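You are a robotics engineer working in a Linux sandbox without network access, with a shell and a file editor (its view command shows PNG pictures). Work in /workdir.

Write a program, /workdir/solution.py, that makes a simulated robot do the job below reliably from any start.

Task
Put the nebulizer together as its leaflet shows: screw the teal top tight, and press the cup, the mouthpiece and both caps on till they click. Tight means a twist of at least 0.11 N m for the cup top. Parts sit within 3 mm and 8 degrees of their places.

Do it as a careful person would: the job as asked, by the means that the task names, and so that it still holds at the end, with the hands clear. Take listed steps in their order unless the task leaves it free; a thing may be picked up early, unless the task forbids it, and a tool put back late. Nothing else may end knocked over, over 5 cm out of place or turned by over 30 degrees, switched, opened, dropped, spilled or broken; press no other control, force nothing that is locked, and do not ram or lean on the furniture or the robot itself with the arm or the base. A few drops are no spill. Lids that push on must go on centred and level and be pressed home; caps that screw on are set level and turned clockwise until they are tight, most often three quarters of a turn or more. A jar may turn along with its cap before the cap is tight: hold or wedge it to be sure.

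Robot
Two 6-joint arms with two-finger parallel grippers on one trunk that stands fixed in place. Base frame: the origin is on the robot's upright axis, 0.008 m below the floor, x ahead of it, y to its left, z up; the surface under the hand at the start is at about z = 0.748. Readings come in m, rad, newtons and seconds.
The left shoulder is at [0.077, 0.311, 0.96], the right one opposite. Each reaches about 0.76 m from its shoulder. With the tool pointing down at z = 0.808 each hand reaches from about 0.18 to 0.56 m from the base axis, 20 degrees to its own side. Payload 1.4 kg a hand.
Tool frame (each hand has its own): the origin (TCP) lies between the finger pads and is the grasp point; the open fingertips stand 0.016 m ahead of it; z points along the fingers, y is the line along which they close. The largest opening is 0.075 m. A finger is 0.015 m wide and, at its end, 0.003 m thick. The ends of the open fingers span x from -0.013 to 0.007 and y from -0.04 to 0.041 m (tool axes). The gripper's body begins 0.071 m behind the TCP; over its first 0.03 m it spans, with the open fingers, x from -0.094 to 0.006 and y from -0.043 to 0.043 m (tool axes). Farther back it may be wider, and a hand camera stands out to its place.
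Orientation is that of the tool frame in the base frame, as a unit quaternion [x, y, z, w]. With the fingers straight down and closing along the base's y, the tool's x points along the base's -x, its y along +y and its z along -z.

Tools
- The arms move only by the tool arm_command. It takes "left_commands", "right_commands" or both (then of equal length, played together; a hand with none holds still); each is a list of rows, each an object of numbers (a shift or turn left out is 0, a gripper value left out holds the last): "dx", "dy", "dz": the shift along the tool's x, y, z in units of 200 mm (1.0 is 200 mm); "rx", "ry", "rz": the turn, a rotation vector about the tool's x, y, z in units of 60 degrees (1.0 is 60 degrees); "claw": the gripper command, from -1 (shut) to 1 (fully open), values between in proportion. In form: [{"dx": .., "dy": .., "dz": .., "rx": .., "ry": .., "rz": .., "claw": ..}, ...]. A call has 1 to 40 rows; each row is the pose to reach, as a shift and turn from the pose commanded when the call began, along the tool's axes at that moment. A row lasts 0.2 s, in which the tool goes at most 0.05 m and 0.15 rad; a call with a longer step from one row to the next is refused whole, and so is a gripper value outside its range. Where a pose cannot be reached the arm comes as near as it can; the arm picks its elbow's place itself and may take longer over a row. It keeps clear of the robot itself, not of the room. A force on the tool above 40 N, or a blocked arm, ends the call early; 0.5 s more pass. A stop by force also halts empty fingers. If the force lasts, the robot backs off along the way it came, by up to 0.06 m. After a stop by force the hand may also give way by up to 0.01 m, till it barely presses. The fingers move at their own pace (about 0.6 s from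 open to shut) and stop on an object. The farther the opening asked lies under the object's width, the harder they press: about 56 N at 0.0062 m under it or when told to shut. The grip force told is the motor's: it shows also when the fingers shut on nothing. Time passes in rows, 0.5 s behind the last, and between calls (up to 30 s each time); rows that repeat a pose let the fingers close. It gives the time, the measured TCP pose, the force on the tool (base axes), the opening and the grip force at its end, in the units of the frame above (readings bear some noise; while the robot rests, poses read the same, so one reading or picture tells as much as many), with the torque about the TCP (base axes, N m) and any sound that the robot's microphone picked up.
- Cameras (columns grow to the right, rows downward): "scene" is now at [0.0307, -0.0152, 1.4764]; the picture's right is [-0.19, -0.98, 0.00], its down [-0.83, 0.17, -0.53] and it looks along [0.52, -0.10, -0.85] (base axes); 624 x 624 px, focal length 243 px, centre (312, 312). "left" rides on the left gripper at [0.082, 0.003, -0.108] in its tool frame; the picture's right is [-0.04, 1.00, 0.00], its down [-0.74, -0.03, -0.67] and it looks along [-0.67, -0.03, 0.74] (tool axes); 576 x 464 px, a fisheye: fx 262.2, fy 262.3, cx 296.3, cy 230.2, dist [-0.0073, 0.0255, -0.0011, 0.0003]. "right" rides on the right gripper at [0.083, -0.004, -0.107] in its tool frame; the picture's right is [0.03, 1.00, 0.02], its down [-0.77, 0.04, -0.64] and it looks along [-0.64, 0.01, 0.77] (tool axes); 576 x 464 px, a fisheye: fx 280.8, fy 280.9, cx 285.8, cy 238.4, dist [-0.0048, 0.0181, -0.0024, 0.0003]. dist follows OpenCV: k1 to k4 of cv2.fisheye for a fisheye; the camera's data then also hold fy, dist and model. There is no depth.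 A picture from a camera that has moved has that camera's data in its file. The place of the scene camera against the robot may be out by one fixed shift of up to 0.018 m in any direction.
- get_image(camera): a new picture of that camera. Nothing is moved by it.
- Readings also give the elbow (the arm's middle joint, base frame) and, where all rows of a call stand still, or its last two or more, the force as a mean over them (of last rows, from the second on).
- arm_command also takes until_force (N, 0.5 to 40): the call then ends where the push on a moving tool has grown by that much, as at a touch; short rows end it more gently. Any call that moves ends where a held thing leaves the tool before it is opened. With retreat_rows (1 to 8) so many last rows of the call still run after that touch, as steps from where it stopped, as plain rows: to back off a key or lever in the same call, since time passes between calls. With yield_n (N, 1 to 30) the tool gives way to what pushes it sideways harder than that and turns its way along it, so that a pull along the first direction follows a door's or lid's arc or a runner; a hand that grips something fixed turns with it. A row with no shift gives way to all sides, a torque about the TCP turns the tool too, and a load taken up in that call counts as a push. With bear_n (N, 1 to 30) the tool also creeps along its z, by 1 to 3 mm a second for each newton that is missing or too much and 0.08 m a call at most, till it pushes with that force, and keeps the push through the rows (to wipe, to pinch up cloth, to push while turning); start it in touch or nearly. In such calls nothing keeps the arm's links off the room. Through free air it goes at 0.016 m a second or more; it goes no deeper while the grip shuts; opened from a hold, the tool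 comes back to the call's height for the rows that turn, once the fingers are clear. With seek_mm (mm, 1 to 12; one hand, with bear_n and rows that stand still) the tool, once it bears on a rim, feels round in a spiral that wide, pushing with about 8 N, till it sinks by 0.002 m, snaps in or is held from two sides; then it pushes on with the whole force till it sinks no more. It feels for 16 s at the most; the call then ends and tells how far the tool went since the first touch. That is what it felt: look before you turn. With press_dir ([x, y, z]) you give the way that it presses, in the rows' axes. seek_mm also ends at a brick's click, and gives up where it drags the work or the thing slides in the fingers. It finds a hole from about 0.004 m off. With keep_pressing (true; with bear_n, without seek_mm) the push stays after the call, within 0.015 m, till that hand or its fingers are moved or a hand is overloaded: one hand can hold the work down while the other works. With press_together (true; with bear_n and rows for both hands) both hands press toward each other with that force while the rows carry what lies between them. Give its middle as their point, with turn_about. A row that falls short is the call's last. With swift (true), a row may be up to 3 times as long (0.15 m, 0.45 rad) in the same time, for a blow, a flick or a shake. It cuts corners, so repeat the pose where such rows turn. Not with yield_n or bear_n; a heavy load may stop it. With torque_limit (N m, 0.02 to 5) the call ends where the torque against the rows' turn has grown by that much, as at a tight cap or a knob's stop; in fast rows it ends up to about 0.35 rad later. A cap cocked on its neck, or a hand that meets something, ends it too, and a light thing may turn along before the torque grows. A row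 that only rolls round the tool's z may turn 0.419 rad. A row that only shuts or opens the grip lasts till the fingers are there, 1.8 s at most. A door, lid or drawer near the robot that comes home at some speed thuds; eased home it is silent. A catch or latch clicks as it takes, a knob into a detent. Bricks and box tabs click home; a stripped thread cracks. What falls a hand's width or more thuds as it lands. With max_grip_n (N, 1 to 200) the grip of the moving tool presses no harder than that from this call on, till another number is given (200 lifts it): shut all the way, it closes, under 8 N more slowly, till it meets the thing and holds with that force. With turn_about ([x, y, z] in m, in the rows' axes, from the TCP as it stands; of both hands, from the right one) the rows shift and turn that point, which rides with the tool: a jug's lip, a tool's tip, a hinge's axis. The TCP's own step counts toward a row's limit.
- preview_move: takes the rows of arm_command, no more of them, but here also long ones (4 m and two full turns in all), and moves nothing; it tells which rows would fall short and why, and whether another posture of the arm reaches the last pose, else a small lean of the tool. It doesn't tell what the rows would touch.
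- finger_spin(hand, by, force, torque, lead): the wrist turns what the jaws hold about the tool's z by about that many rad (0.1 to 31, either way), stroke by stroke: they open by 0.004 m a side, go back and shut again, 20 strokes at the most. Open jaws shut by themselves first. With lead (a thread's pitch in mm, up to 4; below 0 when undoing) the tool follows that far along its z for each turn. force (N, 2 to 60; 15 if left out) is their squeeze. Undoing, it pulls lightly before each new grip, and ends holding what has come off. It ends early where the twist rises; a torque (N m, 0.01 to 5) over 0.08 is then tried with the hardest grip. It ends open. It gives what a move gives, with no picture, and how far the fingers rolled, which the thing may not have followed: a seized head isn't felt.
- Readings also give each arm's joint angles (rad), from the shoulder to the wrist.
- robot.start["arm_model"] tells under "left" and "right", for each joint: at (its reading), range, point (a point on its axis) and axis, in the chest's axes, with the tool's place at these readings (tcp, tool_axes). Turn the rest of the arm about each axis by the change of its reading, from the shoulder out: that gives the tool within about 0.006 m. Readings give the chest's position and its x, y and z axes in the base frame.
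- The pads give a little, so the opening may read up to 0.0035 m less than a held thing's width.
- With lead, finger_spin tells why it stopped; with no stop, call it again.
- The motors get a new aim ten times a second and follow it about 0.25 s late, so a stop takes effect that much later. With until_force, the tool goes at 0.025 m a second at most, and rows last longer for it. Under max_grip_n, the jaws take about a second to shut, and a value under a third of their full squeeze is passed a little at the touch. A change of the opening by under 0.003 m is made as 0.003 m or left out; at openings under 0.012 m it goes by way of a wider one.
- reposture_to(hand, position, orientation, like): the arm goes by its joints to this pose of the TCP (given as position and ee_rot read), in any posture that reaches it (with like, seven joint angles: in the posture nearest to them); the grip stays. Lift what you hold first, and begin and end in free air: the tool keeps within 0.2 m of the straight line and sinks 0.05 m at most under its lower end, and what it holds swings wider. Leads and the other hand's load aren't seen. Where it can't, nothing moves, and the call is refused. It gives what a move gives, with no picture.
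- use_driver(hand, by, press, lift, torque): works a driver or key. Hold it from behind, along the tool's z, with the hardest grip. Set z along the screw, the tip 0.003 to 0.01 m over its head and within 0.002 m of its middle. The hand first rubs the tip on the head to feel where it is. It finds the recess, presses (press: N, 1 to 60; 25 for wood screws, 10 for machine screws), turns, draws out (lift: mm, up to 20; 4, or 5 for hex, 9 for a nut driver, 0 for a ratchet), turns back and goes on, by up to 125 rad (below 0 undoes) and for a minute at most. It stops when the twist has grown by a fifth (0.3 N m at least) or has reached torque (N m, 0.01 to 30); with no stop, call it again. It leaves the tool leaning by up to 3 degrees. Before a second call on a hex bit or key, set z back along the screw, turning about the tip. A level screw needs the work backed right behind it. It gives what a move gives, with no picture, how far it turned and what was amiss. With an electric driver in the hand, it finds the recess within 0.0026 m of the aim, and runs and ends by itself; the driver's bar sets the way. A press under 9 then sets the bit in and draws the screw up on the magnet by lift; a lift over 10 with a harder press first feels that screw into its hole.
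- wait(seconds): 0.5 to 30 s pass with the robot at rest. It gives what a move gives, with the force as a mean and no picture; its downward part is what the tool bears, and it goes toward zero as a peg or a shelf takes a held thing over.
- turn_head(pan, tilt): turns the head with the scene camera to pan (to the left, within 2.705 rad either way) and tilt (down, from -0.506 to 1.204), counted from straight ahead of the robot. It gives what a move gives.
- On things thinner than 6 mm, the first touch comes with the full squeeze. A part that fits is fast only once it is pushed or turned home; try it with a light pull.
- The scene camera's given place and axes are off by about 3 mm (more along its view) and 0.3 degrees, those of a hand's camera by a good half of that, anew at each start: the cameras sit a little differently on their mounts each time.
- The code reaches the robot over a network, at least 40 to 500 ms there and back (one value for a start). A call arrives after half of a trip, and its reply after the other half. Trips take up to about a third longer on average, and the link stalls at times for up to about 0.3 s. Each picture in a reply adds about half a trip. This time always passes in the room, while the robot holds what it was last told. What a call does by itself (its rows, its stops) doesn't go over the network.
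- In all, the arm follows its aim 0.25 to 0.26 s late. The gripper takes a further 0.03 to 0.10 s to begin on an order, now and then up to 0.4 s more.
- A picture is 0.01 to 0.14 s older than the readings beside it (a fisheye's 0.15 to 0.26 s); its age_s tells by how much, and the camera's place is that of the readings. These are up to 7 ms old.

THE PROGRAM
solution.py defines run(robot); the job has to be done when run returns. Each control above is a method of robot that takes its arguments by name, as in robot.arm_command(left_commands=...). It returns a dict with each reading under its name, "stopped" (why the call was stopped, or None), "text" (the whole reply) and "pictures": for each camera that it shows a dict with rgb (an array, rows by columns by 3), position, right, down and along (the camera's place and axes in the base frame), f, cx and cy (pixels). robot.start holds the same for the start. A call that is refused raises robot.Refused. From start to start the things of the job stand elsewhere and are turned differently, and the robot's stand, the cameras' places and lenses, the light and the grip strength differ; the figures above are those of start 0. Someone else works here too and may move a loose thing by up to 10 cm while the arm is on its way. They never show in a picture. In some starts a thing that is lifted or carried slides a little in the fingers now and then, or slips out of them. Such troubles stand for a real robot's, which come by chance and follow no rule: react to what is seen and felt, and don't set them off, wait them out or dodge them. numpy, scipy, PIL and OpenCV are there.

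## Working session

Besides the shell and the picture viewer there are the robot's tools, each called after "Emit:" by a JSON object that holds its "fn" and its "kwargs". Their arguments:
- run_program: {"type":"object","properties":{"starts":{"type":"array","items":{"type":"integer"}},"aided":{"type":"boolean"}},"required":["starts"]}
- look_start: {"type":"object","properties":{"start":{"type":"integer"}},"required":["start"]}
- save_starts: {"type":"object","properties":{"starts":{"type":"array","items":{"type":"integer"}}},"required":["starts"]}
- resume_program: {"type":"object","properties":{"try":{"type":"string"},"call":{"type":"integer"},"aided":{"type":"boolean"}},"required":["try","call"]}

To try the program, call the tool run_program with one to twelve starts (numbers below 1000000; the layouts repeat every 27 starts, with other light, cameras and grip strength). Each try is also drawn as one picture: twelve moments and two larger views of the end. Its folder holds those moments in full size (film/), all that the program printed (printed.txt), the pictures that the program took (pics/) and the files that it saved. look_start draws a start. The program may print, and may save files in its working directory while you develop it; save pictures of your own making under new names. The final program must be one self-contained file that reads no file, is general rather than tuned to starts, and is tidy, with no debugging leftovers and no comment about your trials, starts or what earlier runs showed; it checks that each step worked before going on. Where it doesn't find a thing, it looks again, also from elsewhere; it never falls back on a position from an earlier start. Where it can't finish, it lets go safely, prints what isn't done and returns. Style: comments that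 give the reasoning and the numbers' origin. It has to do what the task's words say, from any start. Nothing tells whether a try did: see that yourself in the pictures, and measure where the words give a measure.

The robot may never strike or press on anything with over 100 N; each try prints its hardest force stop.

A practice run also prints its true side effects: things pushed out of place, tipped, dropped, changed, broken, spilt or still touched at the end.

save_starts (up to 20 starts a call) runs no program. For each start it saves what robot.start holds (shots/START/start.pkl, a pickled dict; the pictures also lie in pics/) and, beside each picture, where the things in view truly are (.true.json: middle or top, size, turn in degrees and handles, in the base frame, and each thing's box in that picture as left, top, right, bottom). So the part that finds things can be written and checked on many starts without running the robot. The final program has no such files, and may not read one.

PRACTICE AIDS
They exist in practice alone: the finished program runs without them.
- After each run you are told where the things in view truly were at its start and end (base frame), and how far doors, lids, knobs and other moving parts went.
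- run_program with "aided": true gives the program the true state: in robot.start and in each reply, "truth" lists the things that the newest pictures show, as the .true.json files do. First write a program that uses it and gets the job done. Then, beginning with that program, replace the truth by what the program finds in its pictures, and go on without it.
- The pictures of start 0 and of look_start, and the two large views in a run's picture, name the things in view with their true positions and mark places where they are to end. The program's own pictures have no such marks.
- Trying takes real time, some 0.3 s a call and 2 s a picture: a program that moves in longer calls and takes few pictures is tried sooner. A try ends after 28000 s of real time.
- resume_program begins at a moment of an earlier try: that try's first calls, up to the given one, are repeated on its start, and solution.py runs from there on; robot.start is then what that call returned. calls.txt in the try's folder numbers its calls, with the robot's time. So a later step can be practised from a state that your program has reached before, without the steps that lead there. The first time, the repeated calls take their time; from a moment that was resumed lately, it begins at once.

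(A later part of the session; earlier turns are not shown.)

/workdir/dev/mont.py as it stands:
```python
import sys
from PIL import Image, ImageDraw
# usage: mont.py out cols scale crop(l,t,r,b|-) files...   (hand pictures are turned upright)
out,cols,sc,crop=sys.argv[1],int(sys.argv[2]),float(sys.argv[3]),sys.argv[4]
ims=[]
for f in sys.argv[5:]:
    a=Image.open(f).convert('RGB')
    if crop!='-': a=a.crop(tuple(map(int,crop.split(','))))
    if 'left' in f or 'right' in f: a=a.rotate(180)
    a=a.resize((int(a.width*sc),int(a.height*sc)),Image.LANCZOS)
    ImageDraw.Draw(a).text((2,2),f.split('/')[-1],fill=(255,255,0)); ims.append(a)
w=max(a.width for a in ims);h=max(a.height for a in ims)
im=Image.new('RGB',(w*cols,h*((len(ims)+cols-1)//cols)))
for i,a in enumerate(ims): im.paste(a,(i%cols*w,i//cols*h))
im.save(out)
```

Emit:
{"fn": "run_program", "kwargs": {"starts": [0,1,3,4,5,6,7,8,9,10,12,26], "aided": true}}

```text
start 0: the program ran to its end; ended at 49 s after 26 calls; force stops 0; side effects: none; picture: runs/008_start0/film.png
truly, at the start (base frame, m): nebulizer compressor middle [0.518, -0.033, 0.786], turned -111.0 degrees; air filter middle [0.499, 0.211, 0.764], turned 72.0 degrees; saline vial middle [0.566, 0.278, 0.775], turned 14.0 degrees; mist baffle middle [0.572, 0.175, 0.773], turned 88.0 degrees; filter cap middle [0.487, 0.273, 0.766], turned 80.0 degrees; medicine cup middle [0.42, -0.24, 0.771], turned -27.0 degrees; cup top middle [0.429, -0.293, 0.771], turned -159.0 degrees; mouthpiece middle [0.502, -0.264, 0.775], turned -178.0 degrees; valve cap middle [0.488, -0.187, 0.759], turned 169.0 degrees; nebulizer cup tray middle [0.465, -0.247, 0.757], turned -88.0 degrees; nebulizer filter tray middle [0.532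, 0.221, 0.756], turned -96.0 degrees
truly, at the end (base frame, m): nebulizer compressor middle [0.518, -0.033, 0.786], turned -111.0 degrees; air filter middle [0.499, 0.211, 0.764], turned 72.0 degrees; saline vial middle [0.566, 0.278, 0.775], turned 14.0 degrees; mist baffle middle [0.572, 0.175, 0.773], turned 88.0 degrees; filter cap middle [0.487, 0.273, 0.766], turned 80.0 degrees; medicine cup middle [0.42, -0.24, 0.771], turned -27.0 degrees; cup top middle [0.429, -0.293, 0.771], turned -159.0 degrees; mouthpiece middle [0.502, -0.264, 0.775], turned -178.0 degrees; valve cap middle [0.488, -0.187, 0.759], turned 169.0 degrees; nebulizer cup tray middle [0.465, -0.247, 0.757], turned -88.0 degrees; nebulizer filter tray middle [0.532, 0.221, 0.756], turned -96.0 degrees

start 1: the program ran to its end; ended at 40 s after 26 calls; force stops 0; side effects: none; picture: runs/008_start1/film.png
truly, at the start (base frame, m): nebulizer compressor middle [0.548, -0.08, 0.784], turned -112.0 degrees; air filter middle [0.527, 0.138, 0.761], turned -22.0 degrees; saline vial middle [0.592, 0.157, 0.773], turned -138.0 degrees; mist baffle middle [0.587, 0.093, 0.771], turned 171.0 degrees; filter cap middle [0.524, 0.206, 0.764], turned 100.0 degrees; medicine cup middle [0.434, -0.25, 0.768], turned 108.0 degrees; cup top middle [0.423, -0.409, 0.765], turned 31.0 degrees; mouthpiece middle [0.492, -0.294, 0.773], turned 152.0 degrees; valve cap middle [0.516, -0.213, 0.757], turned 74.0 degrees; nebulizer cup tray middle [0.47, -0.26, 0.755], turned -118.0 degrees
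truly, at the end (base frame, m): nebulizer compressor middle [0.548, -0.08, 0.784], turned -112.0 degrees; air filter middle [0.527, 0.138, 0.761], turned -22.0 degrees; saline vial middle [0.592, 0.157, 0.773], turned -138.0 degrees; mist baffle middle [0.587, 0.093, 0.771], turned 171.0 degrees; filter cap middle [0.524, 0.206, 0.764], turned 100.0 degrees; medicine cup middle [0.434, -0.25, 0.768], turned 108.0 degrees; cup top middle [0.423, -0.409, 0.765], turned 31.0 degrees; mouthpiece middle [0.492, -0.294, 0.773], turned 152.0 degrees; valve cap middle [0.516, -0.213, 0.757], turned 74.0 degrees; nebulizer cup tray middle [0.47, -0.26, 0.755], turned -118.0 degrees

start 3: the program ran to its end; ended at 39 s after 26 calls; force stops 0; side effects: none; picture: runs/008_start3/film.png
truly, at the start (base frame, m): nebulizer compressor middle [0.596, -0.12, 0.776], turned -113.0 degrees; air filter middle [0.548, 0.088, 0.752], turned -92.0 degrees; saline vial middle [0.625, 0.172, 0.764], turned -174.0 degrees; mist baffle middle [0.637, 0.134, 0.762], turned 45.0 degrees; filter cap middle [0.55, 0.163, 0.755], turned 62.0 degrees; medicine cup middle [0.488, -0.294, 0.768], turned -145.0 degrees; cup top middle [0.478, -0.379, 0.76], turned -42.0 degrees; mouthpiece middle [0.56, -0.361, 0.764], turned 178.0 degrees; valve cap middle [0.559, -0.273, 0.747], turned 112.0 degrees; nebulizer cup tray middle [0.521, -0.339, 0.745], turned -92.0 degrees
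truly, at the end (base frame, m): nebulizer compressor middle [0.596, -0.12, 0.776], turned -113.0 degrees; air filter middle [0.548, 0.088, 0.752], turned -92.0 degrees; saline vial middle [0.625, 0.172, 0.764], turned -174.0 degrees; mist baffle middle [0.637, 0.134, 0.762], turned 45.0 degrees; filter cap middle [0.55, 0.163, 0.755], turned 62.0 degrees; medicine cup middle [0.488, -0.294, 0.768], turned -145.0 degrees; cup top middle [0.478, -0.379, 0.76], turned -42.0 degrees; mouthpiece middle [0.56, -0.361, 0.764], turned 178.0 degrees; valve cap middle [0.559, -0.273, 0.747], turned 112.0 degrees; nebulizer cup tray middle [0.521, -0.339, 0.745], turned -92.0 degrees

start 4: the program ran to its end; ended at 44 s after 26 calls; force stops 0; side effects: none; picture: runs/008_start4/film.png
truly, at the start (base frame, m): nebulizer compressor middle [0.557, 0.043, 0.785], turned -88.0 degrees; air filter middle [0.456, 0.204, 0.763], turned 94.0 degrees; saline vial middle [0.52, 0.24, 0.774], turned 52.0 degrees; mist baffle middle [0.533, 0.177, 0.772], turned -77.0 degrees; filter cap middle [0.494, 0.282, 0.766], turned 145.0 degrees; medicine cup middle [0.531, -0.24, 0.77], turned 103.0 degrees; cup top middle [0.543, -0.343, 0.767], turned 108.0 degrees; mouthpiece middle [0.572, -0.198, 0.774], turned -158.0 degrees; valve cap middle [0.538, -0.144, 0.758], turned 95.0 degrees; nebulizer filter tray middle [0.505, 0.241, 0.755], turned -85.0 degrees; nebulizer cup tray middle [0.531, -0.194, 0.757], turned -68.0 degrees
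truly, at the end (base frame, m): nebulizer compressor middle [0.557, 0.043, 0.785], turned -88.0 degrees; air filter middle [0.456, 0.204, 0.763], turned 94.0 degrees; saline vial middle [0.52, 0.24, 0.774], turned 52.0 degrees; mist baffle middle [0.533, 0.177, 0.772], turned -77.0 degrees; filter cap middle [0.494, 0.282, 0.766], turned 145.0 degrees; medicine cup middle [0.531, -0.24, 0.77], turned 103.0 degrees; cup top middle [0.543, -0.343, 0.767], turned 108.0 degrees; mouthpiece middle [0.572, -0.198, 0.774], turned -158.0 degrees; valve cap middle [0.538, -0.144, 0.758], turned 95.0 degrees; nebulizer filter tray middle [0.505, 0.241, 0.755], turned -85.0 degrees; nebulizer cup tray middle [0.531, -0.194, 0.757], turned -68.0 degrees

start 5: the program ran to its end; ended at 47 s after 26 calls; force stops 0; side effects: none; picture: runs/008_start5/film.png
truly, at the start (base frame, m): nebulizer compressor middle [0.551, -0.011, 0.771], turned -89.0 degrees; air filter middle [0.44, 0.179, 0.748], turned -72.0 degrees; saline vial middle [0.445, 0.247, 0.76], turned 65.0 degrees; mist baffle middle [0.483, 0.19, 0.758], turned 110.0 degrees; filter cap middle [0.416, 0.277, 0.751], turned 5.0 degrees; medicine cup middle [0.52, -0.179, 0.764], turned -137.0 degrees; cup top middle [0.565, -0.333, 0.752], turned -76.0 degrees; mouthpiece middle [0.586, -0.208, 0.749], turned -177.0 degrees; valve cap middle [0.592, -0.139, 0.744], turned 167.0 degrees; nebulizer filter tray middle [0.461, 0.228, 0.741], turned -72.0 degrees; nebulizer cup tray middle [0.56, -0.212, 0.742], turned -78.0 degrees
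truly, at the end (base frame, m): nebulizer compressor middle [0.551, -0.011, 0.771], turned -89.0 degrees; air filter middle [0.44, 0.179, 0.748], turned -72.0 degrees; saline vial middle [0.445, 0.247, 0.76], turned 65.0 degrees; mist baffle middle [0.483, 0.19, 0.758], turned 110.0 degrees; filter cap middle [0.416, 0.277, 0.751], turned 5.0 degrees; medicine cup middle [0.52, -0.179, 0.764], turned -137.0 degrees; cup top middle [0.565, -0.333, 0.752], turned -76.0 degrees; mouthpiece middle [0.586, -0.208, 0.749], turned -177.0 degrees; valve cap middle [0.592, -0.139, 0.744], turned 167.0 degrees; nebulizer filter tray middle [0.461, 0.228, 0.741], turned -72.0 degrees; nebulizer cup tray middle [0.56, -0.212, 0.742], turned -78.0 degrees

start 6: the program ran to its end; ended at 49 s after 26 calls; force stops 0; side effects: none; picture: runs/008_start6/film.png
truly, at the start (base frame, m): nebulizer compressor middle [0.528, 0.075, 0.776], turned -87.0 degrees; air filter middle [0.388, 0.26, 0.754], turned -30.0 degrees; saline vial middle [0.462, 0.388, 0.765], turned -152.0 degrees; mist baffle middle [0.473, 0.27, 0.763], turned -76.0 degrees; filter cap middle [0.386, 0.367, 0.757], turned -14.0 degrees; medicine cup middle [0.506, -0.092, 0.769], turned -95.0 degrees; cup top middle [0.565, -0.271, 0.758], turned -179.0 degrees; mouthpiece middle [0.57, -0.157, 0.765], turned 175.0 degrees; valve cap middle [0.567, -0.092, 0.749], turned -163.0 degrees; nebulizer filter tray middle [0.431, 0.316, 0.746], turned -80.0 degrees; nebulizer cup tray middle [0.536, -0.135, 0.748], turned -95.0 degrees
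truly, at the end (base frame, m): nebulizer compressor middle [0.528, 0.075, 0.776], turned -87.0 degrees; air filter middle [0.388, 0.26, 0.754], turned -30.0 degrees; saline vial middle [0.462, 0.388, 0.765], turned -152.0 degrees; mist baffle middle [0.473, 0.27, 0.763], turned -76.0 degrees; filter cap middle [0.386, 0.367, 0.757], turned -14.0 degrees; medicine cup middle [0.506, -0.092, 0.769], turned -95.0 degrees; cup top middle [0.565, -0.271, 0.758], turned -179.0 degrees; mouthpiece middle [0.57, -0.157, 0.765], turned 175.0 degrees; valve cap middle [0.567, -0.092, 0.749], turned -163.0 degrees; nebulizer filter tray middle [0.431, 0.316, 0.746], turned -80.0 degrees

start 7: the program ran to its end; ended at 39 s after 26 calls; force stops 0; side effects: none; picture: runs/008_start7/film.png
truly, at the start (base frame, m): nebulizer compressor middle [0.503, -0.004, 0.789], turned -82.0 degrees; air filter middle [0.427, 0.236, 0.766], turned -142.0 degrees; saline vial middle [0.514, 0.27, 0.778], turned 85.0 degrees; mist baffle middle [0.491, 0.202, 0.776], turned -53.0 degrees; filter cap middle [0.477, 0.282, 0.769], turned 114.0 degrees; medicine cup middle [0.456, -0.196, 0.781], turned 88.0 degrees; cup top middle [0.48, -0.256, 0.774], turned 83.0 degrees; mouthpiece middle [0.55, -0.239, 0.767], turned -92.0 degrees; valve cap middle [0.563, -0.157, 0.761], turned 131.0 degrees; nebulizer cup tray middle [0.517, -0.228, 0.76], turned -84.0 degrees; nebulizer filter tray middle [0.473, 0.234, 0.759], turned -97.0 degrees
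truly, at the end (base frame, m): nebulizer compressor middle [0.503, -0.004, 0.789], turned -82.0 degrees; air filter middle [0.427, 0.236, 0.766], turned -142.0 degrees; saline vial middle [0.514, 0.27, 0.778], turned 85.0 degrees; mist baffle middle [0.491, 0.202, 0.776], turned -53.0 degrees; filter cap middle [0.477, 0.282, 0.769], turned 114.0 degrees; medicine cup middle [0.456, -0.196, 0.781], turned 88.0 degrees; cup top middle [0.48, -0.256, 0.774], turned 83.0 degrees; mouthpiece middle [0.55, -0.239, 0.767], turned -92.0 degrees; valve cap middle [0.563, -0.157, 0.761], turned 131.0 degrees; nebulizer filter tray middle [0.473, 0.234, 0.759], turned -97.0 degrees; nebulizer cup tray middle [0.517, -0.228, 0.76], turned -84.0 degrees

start 8: the program ran to its end; ended at 45 s after 26 calls; force stops 0; side effects: none; picture: runs/008_start8/film.png
truly, at the start (base frame, m): nebulizer compressor middle [0.56, -0.17, 0.785], turned -94.0 degrees; air filter middle [0.507, 0.022, 0.761], turned -99.0 degrees; saline vial middle [0.616, 0.105, 0.773], turned -36.0 degrees; mist baffle middle [0.573, 0.053, 0.771], turned 67.0 degrees; filter cap middle [0.507, 0.107, 0.764], turned 11.0 degrees; medicine cup middle [0.45, -0.334, 0.777], turned 38.0 degrees; cup top middle [0.419, -0.398, 0.769], turned -134.0 degrees; mouthpiece middle [0.503, -0.414, 0.773], turned 164.0 degrees; valve cap middle [0.501, -0.325, 0.756], turned 156.0 degrees; nebulizer cup tray middle [0.471, -0.385, 0.755], turned -106.0 degrees
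truly, at the end (base frame, m): nebulizer compressor middle [0.56, -0.17, 0.785], turned -94.0 degrees; air filter middle [0.507, 0.022, 0.761], turned -99.0 degrees; saline vial middle [0.616, 0.105, 0.773], turned -36.0 degrees; mist baffle middle [0.573, 0.053, 0.771], turned 67.0 degrees; filter cap middle [0.507, 0.107, 0.764], turned 11.0 degrees; medicine cup middle [0.45, -0.334, 0.777], turned 38.0 degrees; cup top middle [0.419, -0.398, 0.769], turned -134.0 degrees; mouthpiece middle [0.503, -0.414, 0.773], turned 164.0 degrees; valve cap middle [0.501, -0.325, 0.756], turned 156.0 degrees; nebulizer cup tray middle [0.471, -0.385, 0.755], turned -106.0 degrees

start 9: the program ran to its end; ended at 43 s after 26 calls; force stops 0; side effects: none; picture: runs/008_start9/film.png
truly, at the start (base frame, m): nebulizer compressor middle [0.537, 0.055, 0.774], turned -76.0 degrees; air filter middle [0.415, 0.243, 0.751], turned 68.0 degrees; saline vial middle [0.496, 0.254, 0.763], turned 157.0 degrees; mist baffle middle [0.484, 0.197, 0.761], turned 166.0 degrees; filter cap middle [0.415, 0.291, 0.754], turned 81.0 degrees; medicine cup middle [0.49, -0.21, 0.758], turned -80.0 degrees; cup top middle [0.54, -0.332, 0.755], turned 69.0 degrees; mouthpiece middle [0.567, -0.196, 0.762], turned -174.0 degrees; valve cap middle [0.543, -0.127, 0.746], turned -87.0 degrees; nebulizer filter tray middle [0.475, 0.252, 0.743], turned -83.0 degrees
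truly, at the end (base frame, m): nebulizer compressor middle [0.537, 0.055, 0.774], turned -76.0 degrees; air filter middle [0.415, 0.243, 0.751], turned 68.0 degrees; saline vial middle [0.496, 0.254, 0.763], turned 157.0 degrees; mist baffle middle [0.484, 0.197, 0.761], turned 166.0 degrees; filter cap middle [0.415, 0.291, 0.754], turned 81.0 degrees; medicine cup middle [0.49, -0.21, 0.758], turned -80.0 degrees; cup top middle [0.54, -0.332, 0.755], turned 69.0 degrees; mouthpiece middle [0.567, -0.196, 0.762], turned -174.0 degrees; valve cap middle [0.543, -0.127, 0.746], turned -87.0 degrees; nebulizer filter tray middle [0.475, 0.252, 0.743], turned -83.0 degrees; nebulizer cup tray middle [0.527, -0.18, 0.744], turned -84.0 degrees

start 10: the program ran to its end; ended at 45 s after 26 calls; force stops 0; side effects: none; picture: runs/008_start10/film.png
truly, at the start (base frame, m): nebulizer compressor middle [0.53, -0.043, 0.777], turned -97.0 degrees; air filter middle [0.462, 0.19, 0.754], turned -155.0 degrees; saline vial middle [0.529, 0.277, 0.762], turned -4.0 degrees; mist baffle middle [0.508, 0.153, 0.764], turned 120.0 degrees; filter cap middle [0.506, 0.231, 0.757], turned 72.0 degrees; medicine cup middle [0.476, -0.229, 0.769], turned -23.0 degrees; cup top middle [0.446, -0.321, 0.762], turned -166.0 degrees; mouthpiece middle [0.533, -0.302, 0.765], turned 169.0 degrees; valve cap middle [0.556, -0.228, 0.749], turned -92.0 degrees; nebulizer cup tray middle [0.501, -0.276, 0.747], turned -101.0 degrees; nebulizer filter tray middle [0.497, 0.184, 0.746], turned -91.0 degrees
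truly, at the end (base frame, m): nebulizer compressor middle [0.53, -0.043, 0.777], turned -97.0 degrees; air filter middle [0.462, 0.19, 0.754], turned -155.0 degrees; saline vial middle [0.529, 0.277, 0.762], turned -4.0 degrees; mist baffle middle [0.508, 0.153, 0.764], turned 120.0 degrees; filter cap middle [0.506, 0.231, 0.757], turned 72.0 degrees; medicine cup middle [0.476, -0.229, 0.769], turned -23.0 degrees; cup top middle [0.446, -0.321, 0.762], turned -166.0 degrees; mouthpiece middle [0.533, -0.302, 0.765], turned 169.0 degrees; valve cap middle [0.556, -0.228, 0.749], turned -92.0 degrees; nebulizer cup tray middle [0.501, -0.276, 0.747], turned -101.0 degrees; nebulizer filter tray middle [0.497, 0.184, 0.746], turned -91.0 degrees

start 12: the program ran to its end; ended at 46 s after 26 calls; force stops 0; side effects: none; picture: runs/008_start12/film.png
truly, at the start (base frame, m): nebulizer compressor middle [0.534, -0.083, 0.776], turned -99.0 degrees; air filter middle [0.496, 0.102, 0.751], turned -97.0 degrees; saline vial middle [0.589, 0.159, 0.764], turned -150.0 degrees; mist baffle middle [0.568, 0.124, 0.762], turned 110.0 degrees; filter cap middle [0.521, 0.177, 0.754], turned 20.0 degrees; medicine cup middle [0.477, -0.319, 0.758], turned 6.0 degrees; cup top middle [0.424, -0.339, 0.759], turned 165.0 degrees; mouthpiece middle [0.532, -0.357, 0.752], turned -78.0 degrees; valve cap middle [0.545, -0.282, 0.745], turned -133.0 degrees; nebulizer cup tray middle [0.486, -0.31, 0.744], turned -116.0 degrees
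truly, at the end (base frame, m): nebulizer compressor middle [0.534, -0.083, 0.776], turned -99.0 degrees; air filter middle [0.496, 0.102, 0.751], turned -97.0 degrees; saline vial middle [0.589, 0.159, 0.764], turned -150.0 degrees; mist baffle middle [0.568, 0.124, 0.762], turned 110.0 degrees; filter cap middle [0.521, 0.177, 0.754], turned 20.0 degrees; medicine cup middle [0.477, -0.319, 0.758], turned 6.0 degrees; cup top middle [0.424, -0.339, 0.759], turned 165.0 degrees; mouthpiece middle [0.532, -0.357, 0.752], turned -78.0 degrees; valve cap middle [0.545, -0.282, 0.745], turned -133.0 degrees; nebulizer cup tray middle [0.486, -0.31, 0.744], turned -116.0 degrees

start 26: the program ran to its end; ended at 45 s after 26 calls; force stops 0; side effects: none; picture: runs/008_start26/film.png
truly, at the start (base frame, m): nebulizer compressor middle [0.512, -0.145, 0.786], turned -96.0 degrees; air filter middle [0.48, 0.059, 0.762], turned -101.0 degrees; saline vial middle [0.506, 0.083, 0.774], turned -20.0 degrees; mist baffle middle [0.535, 0.031, 0.772], turned -19.0 degrees; filter cap middle [0.522, 0.159, 0.765], turned -67.0 degrees; medicine cup middle [0.424, -0.342, 0.769], turned 146.0 degrees; cup top middle [0.39, -0.48, 0.766], turned 176.0 degrees; mouthpiece middle [0.485, -0.373, 0.774], turned 178.0 degrees; valve cap middle [0.474, -0.291, 0.756], turned -154.0 degrees; nebulizer cup tray middle [0.447, -0.351, 0.755], turned -92.0 degrees
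truly, at the end (base frame, m): nebulizer compressor middle [0.512, -0.145, 0.786], turned -96.0 degrees; air filter middle [0.48, 0.059, 0.762], turned -101.0 degrees; saline vial middle [0.506, 0.083, 0.774], turned -20.0 degrees; mist baffle middle [0.535, 0.031, 0.772], turned -19.0 degrees; filter cap middle [0.522, 0.159, 0.765], turned -67.0 degrees; medicine cup middle [0.424, -0.342, 0.769], turned 146.0 degrees; cup top middle [0.39, -0.48, 0.766], turned 176.0 degrees; mouthpiece middle [0.485, -0.373, 0.774], turned 178.0 degrees; valve cap middle [0.474, -0.291, 0.756], turned -154.0 degrees; nebulizer cup tray middle [0.447, -0.351, 0.755], turned -92.0 degrees
```

```bash
cd /workdir; cat runs/008_start3/printed.txt | sed 's/  */ /g'; cd runs/008_start12/pics; python3 /workdir/dev/mont.py /tmp/a.png 4 0.75 - $(ls *.png | tail -n 10)
```

```text
left 0.05 0.15865727356350223
left 0.03 0.1790272803408569
left 0.12 0.1605542171125992
left 0.0 0.2020112488703194
left 0.0 0.16882196540482186
right 0.03 0.15865727356350223
right 0.01 0.1790272803408569
right 0.07 0.1605542171125992
right 0.0 0.2020112488703194
right 0.0 0.16882196540482186
 
```

View /tmp/a.png

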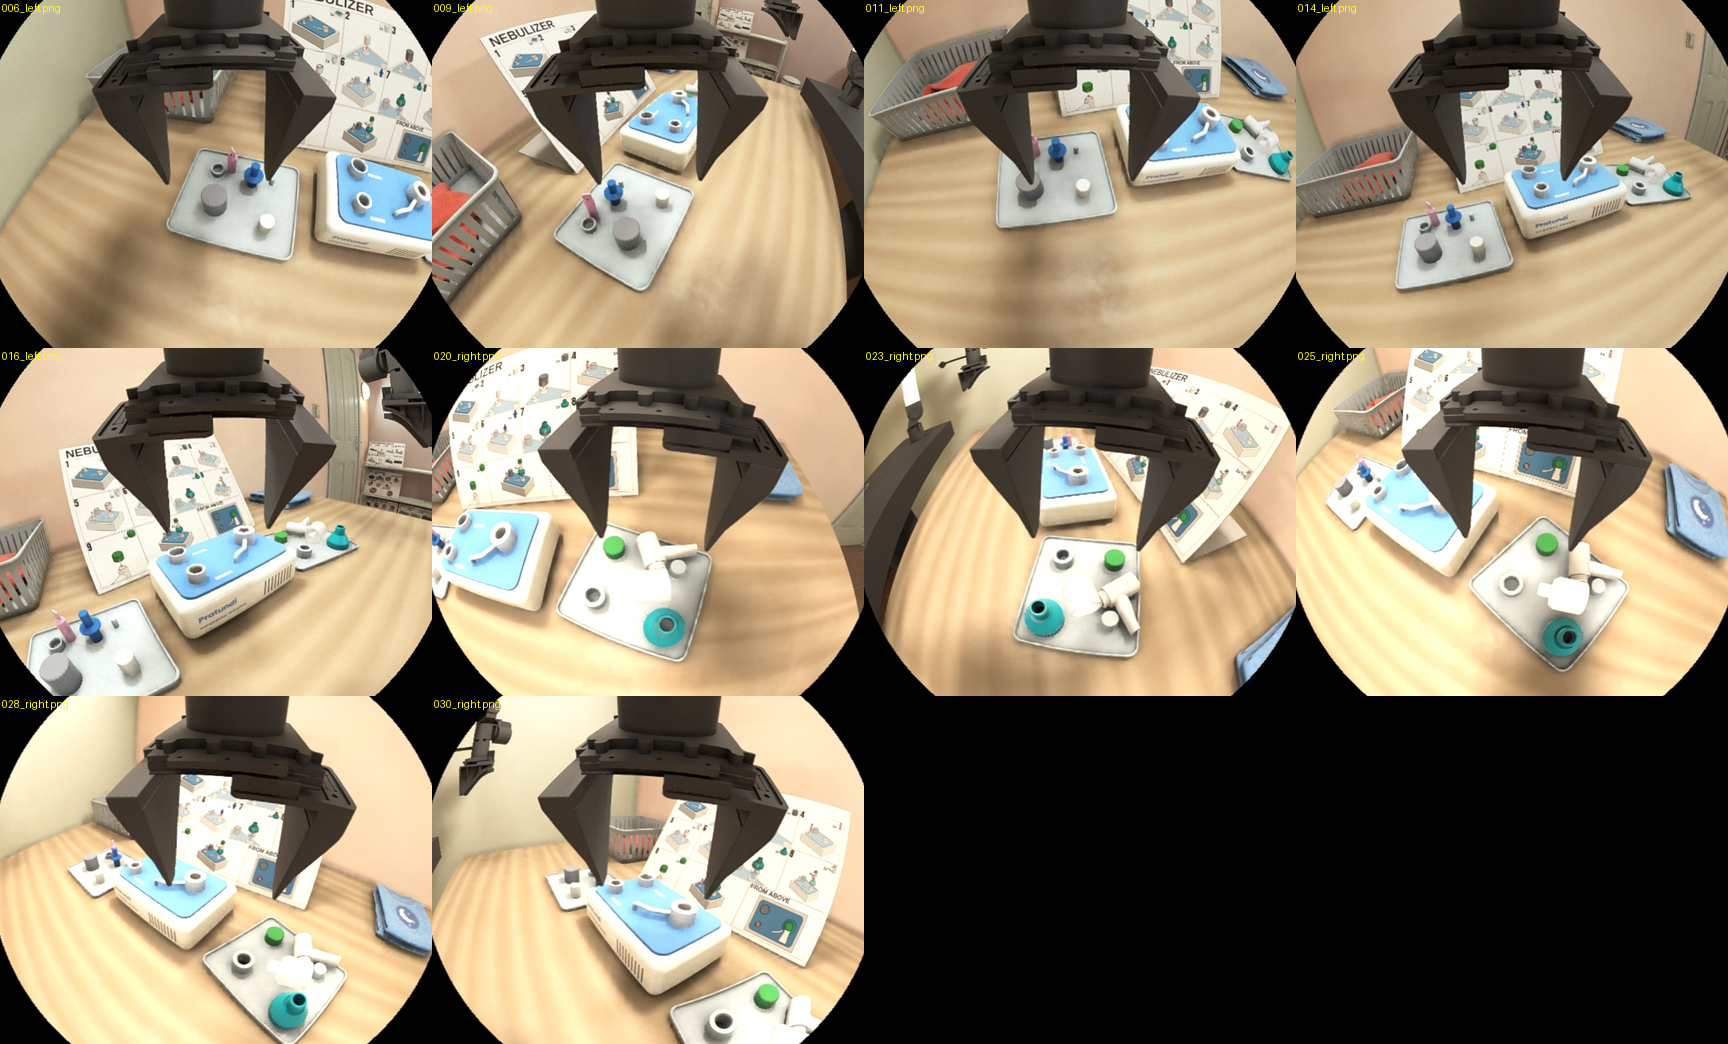

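```bash
cd /workdir; ls; ls dev runs | head -100; cat dev/k0.py dev/run_head.py dev/e4.py
```

```text
dev
pics
runs
shots
solution.py
start0
dev:
an2.py
an3.py
cal1.py
cal2.py
crops.py
e1.py
e2.py
e3.py
e4.py
k0.py
mont.py
run_head.py
v0.py

runs:
003_start0
005_start13
005_start2
005_start24
006_start13
006_start24
006_start5
007_start13
007_start5
008_start0
008_start1
008_start10
008_start12
008_start26
008_start3
008_start4
008_start5
008_start6
008_start7
008_start8
008_start9
import numpy as np, cv2, pickle, time
from scipy.spatial.transform import Rotation as Rot
UP=np.array([0.,0,1])
def rot(v): return Rot.from_rotvec(v).as_matrix()
def rotvec(R): return Rot.from_matrix(R).as_rotvec()
def rx(a): c,s=np.cos(a),np.sin(a); return np.array([[1,0,0],[0,c,-s],[0,s,c]])
def ry(a): c,s=np.cos(a),np.sin(a); return np.array([[c,0,s],[0,1,0],[-s,0,c]])
def rz(a): c,s=np.cos(a),np.sin(a); return np.array([[c,-s,0],[s,c,0],[0,0,1]])
norm=np.linalg.norm
rad=np.radians
def unit(v): return v/norm(v,axis=-1,keepdims=True)
def ori(yaw,pitch,roll=0): return rz(rad(yaw))@rx(rad(roll))@ry(np.pi-rad(pitch))
class Kin:
    def __init__(s,hand):
        s.m=-1 if hand=='left' else 1
        s.base=np.array([0.06,-0.3*s.m,0.96])
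        s.l1=0.264; s.l2=np.hypot(0.06,0.245); s.bend=np.arctan2(0.06,0.245)
        s.lo=np.array([-2.58309,-1.53589,0.3,-1.53589,0.03491,-2.05949]); s.hi=np.array([3.01942,2.05949,3.05433,1.53589,3.10669,2.05949])
    def fk(s,q):
        a,b,c=q[1],q[1]+q[2]-s.bend,q[1]+q[2]+q[3]
        Z=rz(s.m*q[0])
        W=s.base+Z@np.array([0.02+s.l1*np.sin(a)+s.l2*np.sin(b)+0.074*np.sin(c),0,s.l1*np.cos(a)+s.l2*np.cos(b)+0.074*np.cos(c)])
        R=Z@ry(c)@rx(s.m*(q[4]-np.pi/2))@rz(s.m*q[5])
        return W+R@np.array([0.044,0,0.1664]),R
    def ik(s,p,R):
        W=p-R@np.array([0.044,0,0.1664])-s.base
        phi=np.arctan2(W[1],W[0]); M=rz(-phi)@R
        c=np.arctan2(M[0,2],M[2,2])%(2*np.pi); N=ry(-c)@M
        b5=np.arctan2(-N[1,2],N[2,2]); roll=np.arctan2(-N[0,1],N[0,0])
        r=np.hypot(W[0],W[1])-0.02-0.074*np.sin(c); z=W[2]-0.074*np.cos(c)
        k=(r*r+z*z-s.l1**2-s.l2**2)/(2*s.l1*s.l2)
        if abs(k)>1: return None
        e=np.arccos(k); a=np.arctan2(r,z)-np.arctan2(s.l2*np.sin(e),s.l1+s.l2*k)
        q=np.array([s.m*phi,a,e+s.bend,c-a-e-s.bend,np.pi/2+s.m*b5,s.m*roll])
        return q if (q>s.lo).all() and (q<s.hi).all() else None
class Arm0:
    def __init__(s,robot,h,log):
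        s.r=robot;s.h=h;s.k=Kin(h);s.log=log;s.read(robot.start);s.cp,s.cR=s.p.copy(),s.R.copy()
    def read(s,r):
        s.last=r;s.p=np.array(r[s.h+'_position']);s.R=Rot.from_quat(r[s.h+'_ee_rot']).as_matrix();s.q=np.delete(r[s.h+'_joint angles'],2)
    def rows(s,poses,claw=None):
        out=[]
        for p,R in poses:
            v=np.r_[s.cR.T@(p-s.cp)/0.2,rotvec(s.cR.T@R)/(np.pi/3)]
            d=dict(zip(('dx','dy','dz','rx','ry','rz'),map(float,v)))
            if claw is not None: d['claw']=float(claw)
            out.append(d)
        return out
    def play(s,poses,claw=None,**kw):
        r=s.r.arm_command(**{s.h+'_commands':s.rows(poses,claw)},**kw);s.cp,s.cR=poses[-1];s.read(r)
        s.log.append(dict(r,hand=s.h,cmd=(s.cp,s.cR)))
        ex=[l for l in r['text'].split('\n') if not l.startswith(('left_','right_','chest','head','t:')) and 'joints allow' not in l]
        if ex or r['stopped']: print('   !',r['stopped'],ex)
        return r
    def go(s,p,R,claw=None,**kw):
        p=np.array(p,float);q1=s.k.ik(p,R);q0=s.k.ik(s.cp,s.cR)
        if q1 is None: print('unreachable',s.h,p);return None
        n=int(max(norm(p-s.cp)/0.03,norm(rotvec(s.cR.T@R))/0.1,abs(q1-q0).max()/0.12))+1
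        return s.play([s.k.fk(q0+(q1-q0)*i/n) for i in list(range(1,n+1))+[n]],claw,**kw)
    def pic(s,c=None):
        r=s.r.get_image(camera=c or s.h);s.log.append(r);return r
def run(robot):
    np.set_printoptions(precision=2,suppress=True,linewidth=200)
    log=[robot.start]
    try: body(robot,log)
    finally: pickle.dump(log,open('log.pkl','wb')); print(' '*2500)
def body(robot,log):
    A={h:Arm0(robot,h,log) for h in('left','right')}
    T={t['name']:t for t in robot.start['truth']}
    c=np.array(T['nebulizer compressor']['centre']);z0=T['nebulizer compressor']['foot_top_z'][0]
    for h,b in A.items(): b.go([0.26,-0.42*b.k.m,0.98],ori(0,0))
    log.append(robot.turn_head(pan=0.0,tilt=0.9));b.pic('scene')
    for h,a in A.items():
        m=a.k.m
        for side,yaw,pitch,dist,below in ((0.25,-15,0,0.27,18),(0.22,65,10,0.29,22),(0.17,10,-5,0.27,18),(0.11,20,25,0.33,25),(0.02,40,35,0.29,28)):
            tgt=np.r_[c[0]-0.03,c[1]-m*side,z0+0.02];R=ori(m*yaw,pitch);e=rad(42+pitch-below)
            for back in np.arange(0,0.2,0.01):
                p=tgt-dist*rz(rad(m*yaw))@[np.sin(e),0,-np.cos(e)]-R@[0.082,0,-0.108];p[:2]-=back*unit((p-a.k.base)[:2])
                q=a.k.ik(p,R)
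                if q is not None and q[2]>0.6: a.go(p,R);a.pic();print(h,back,p[2]-z0);break
        a.go([0.26,-0.42*m,0.98],ori(0,0))
```

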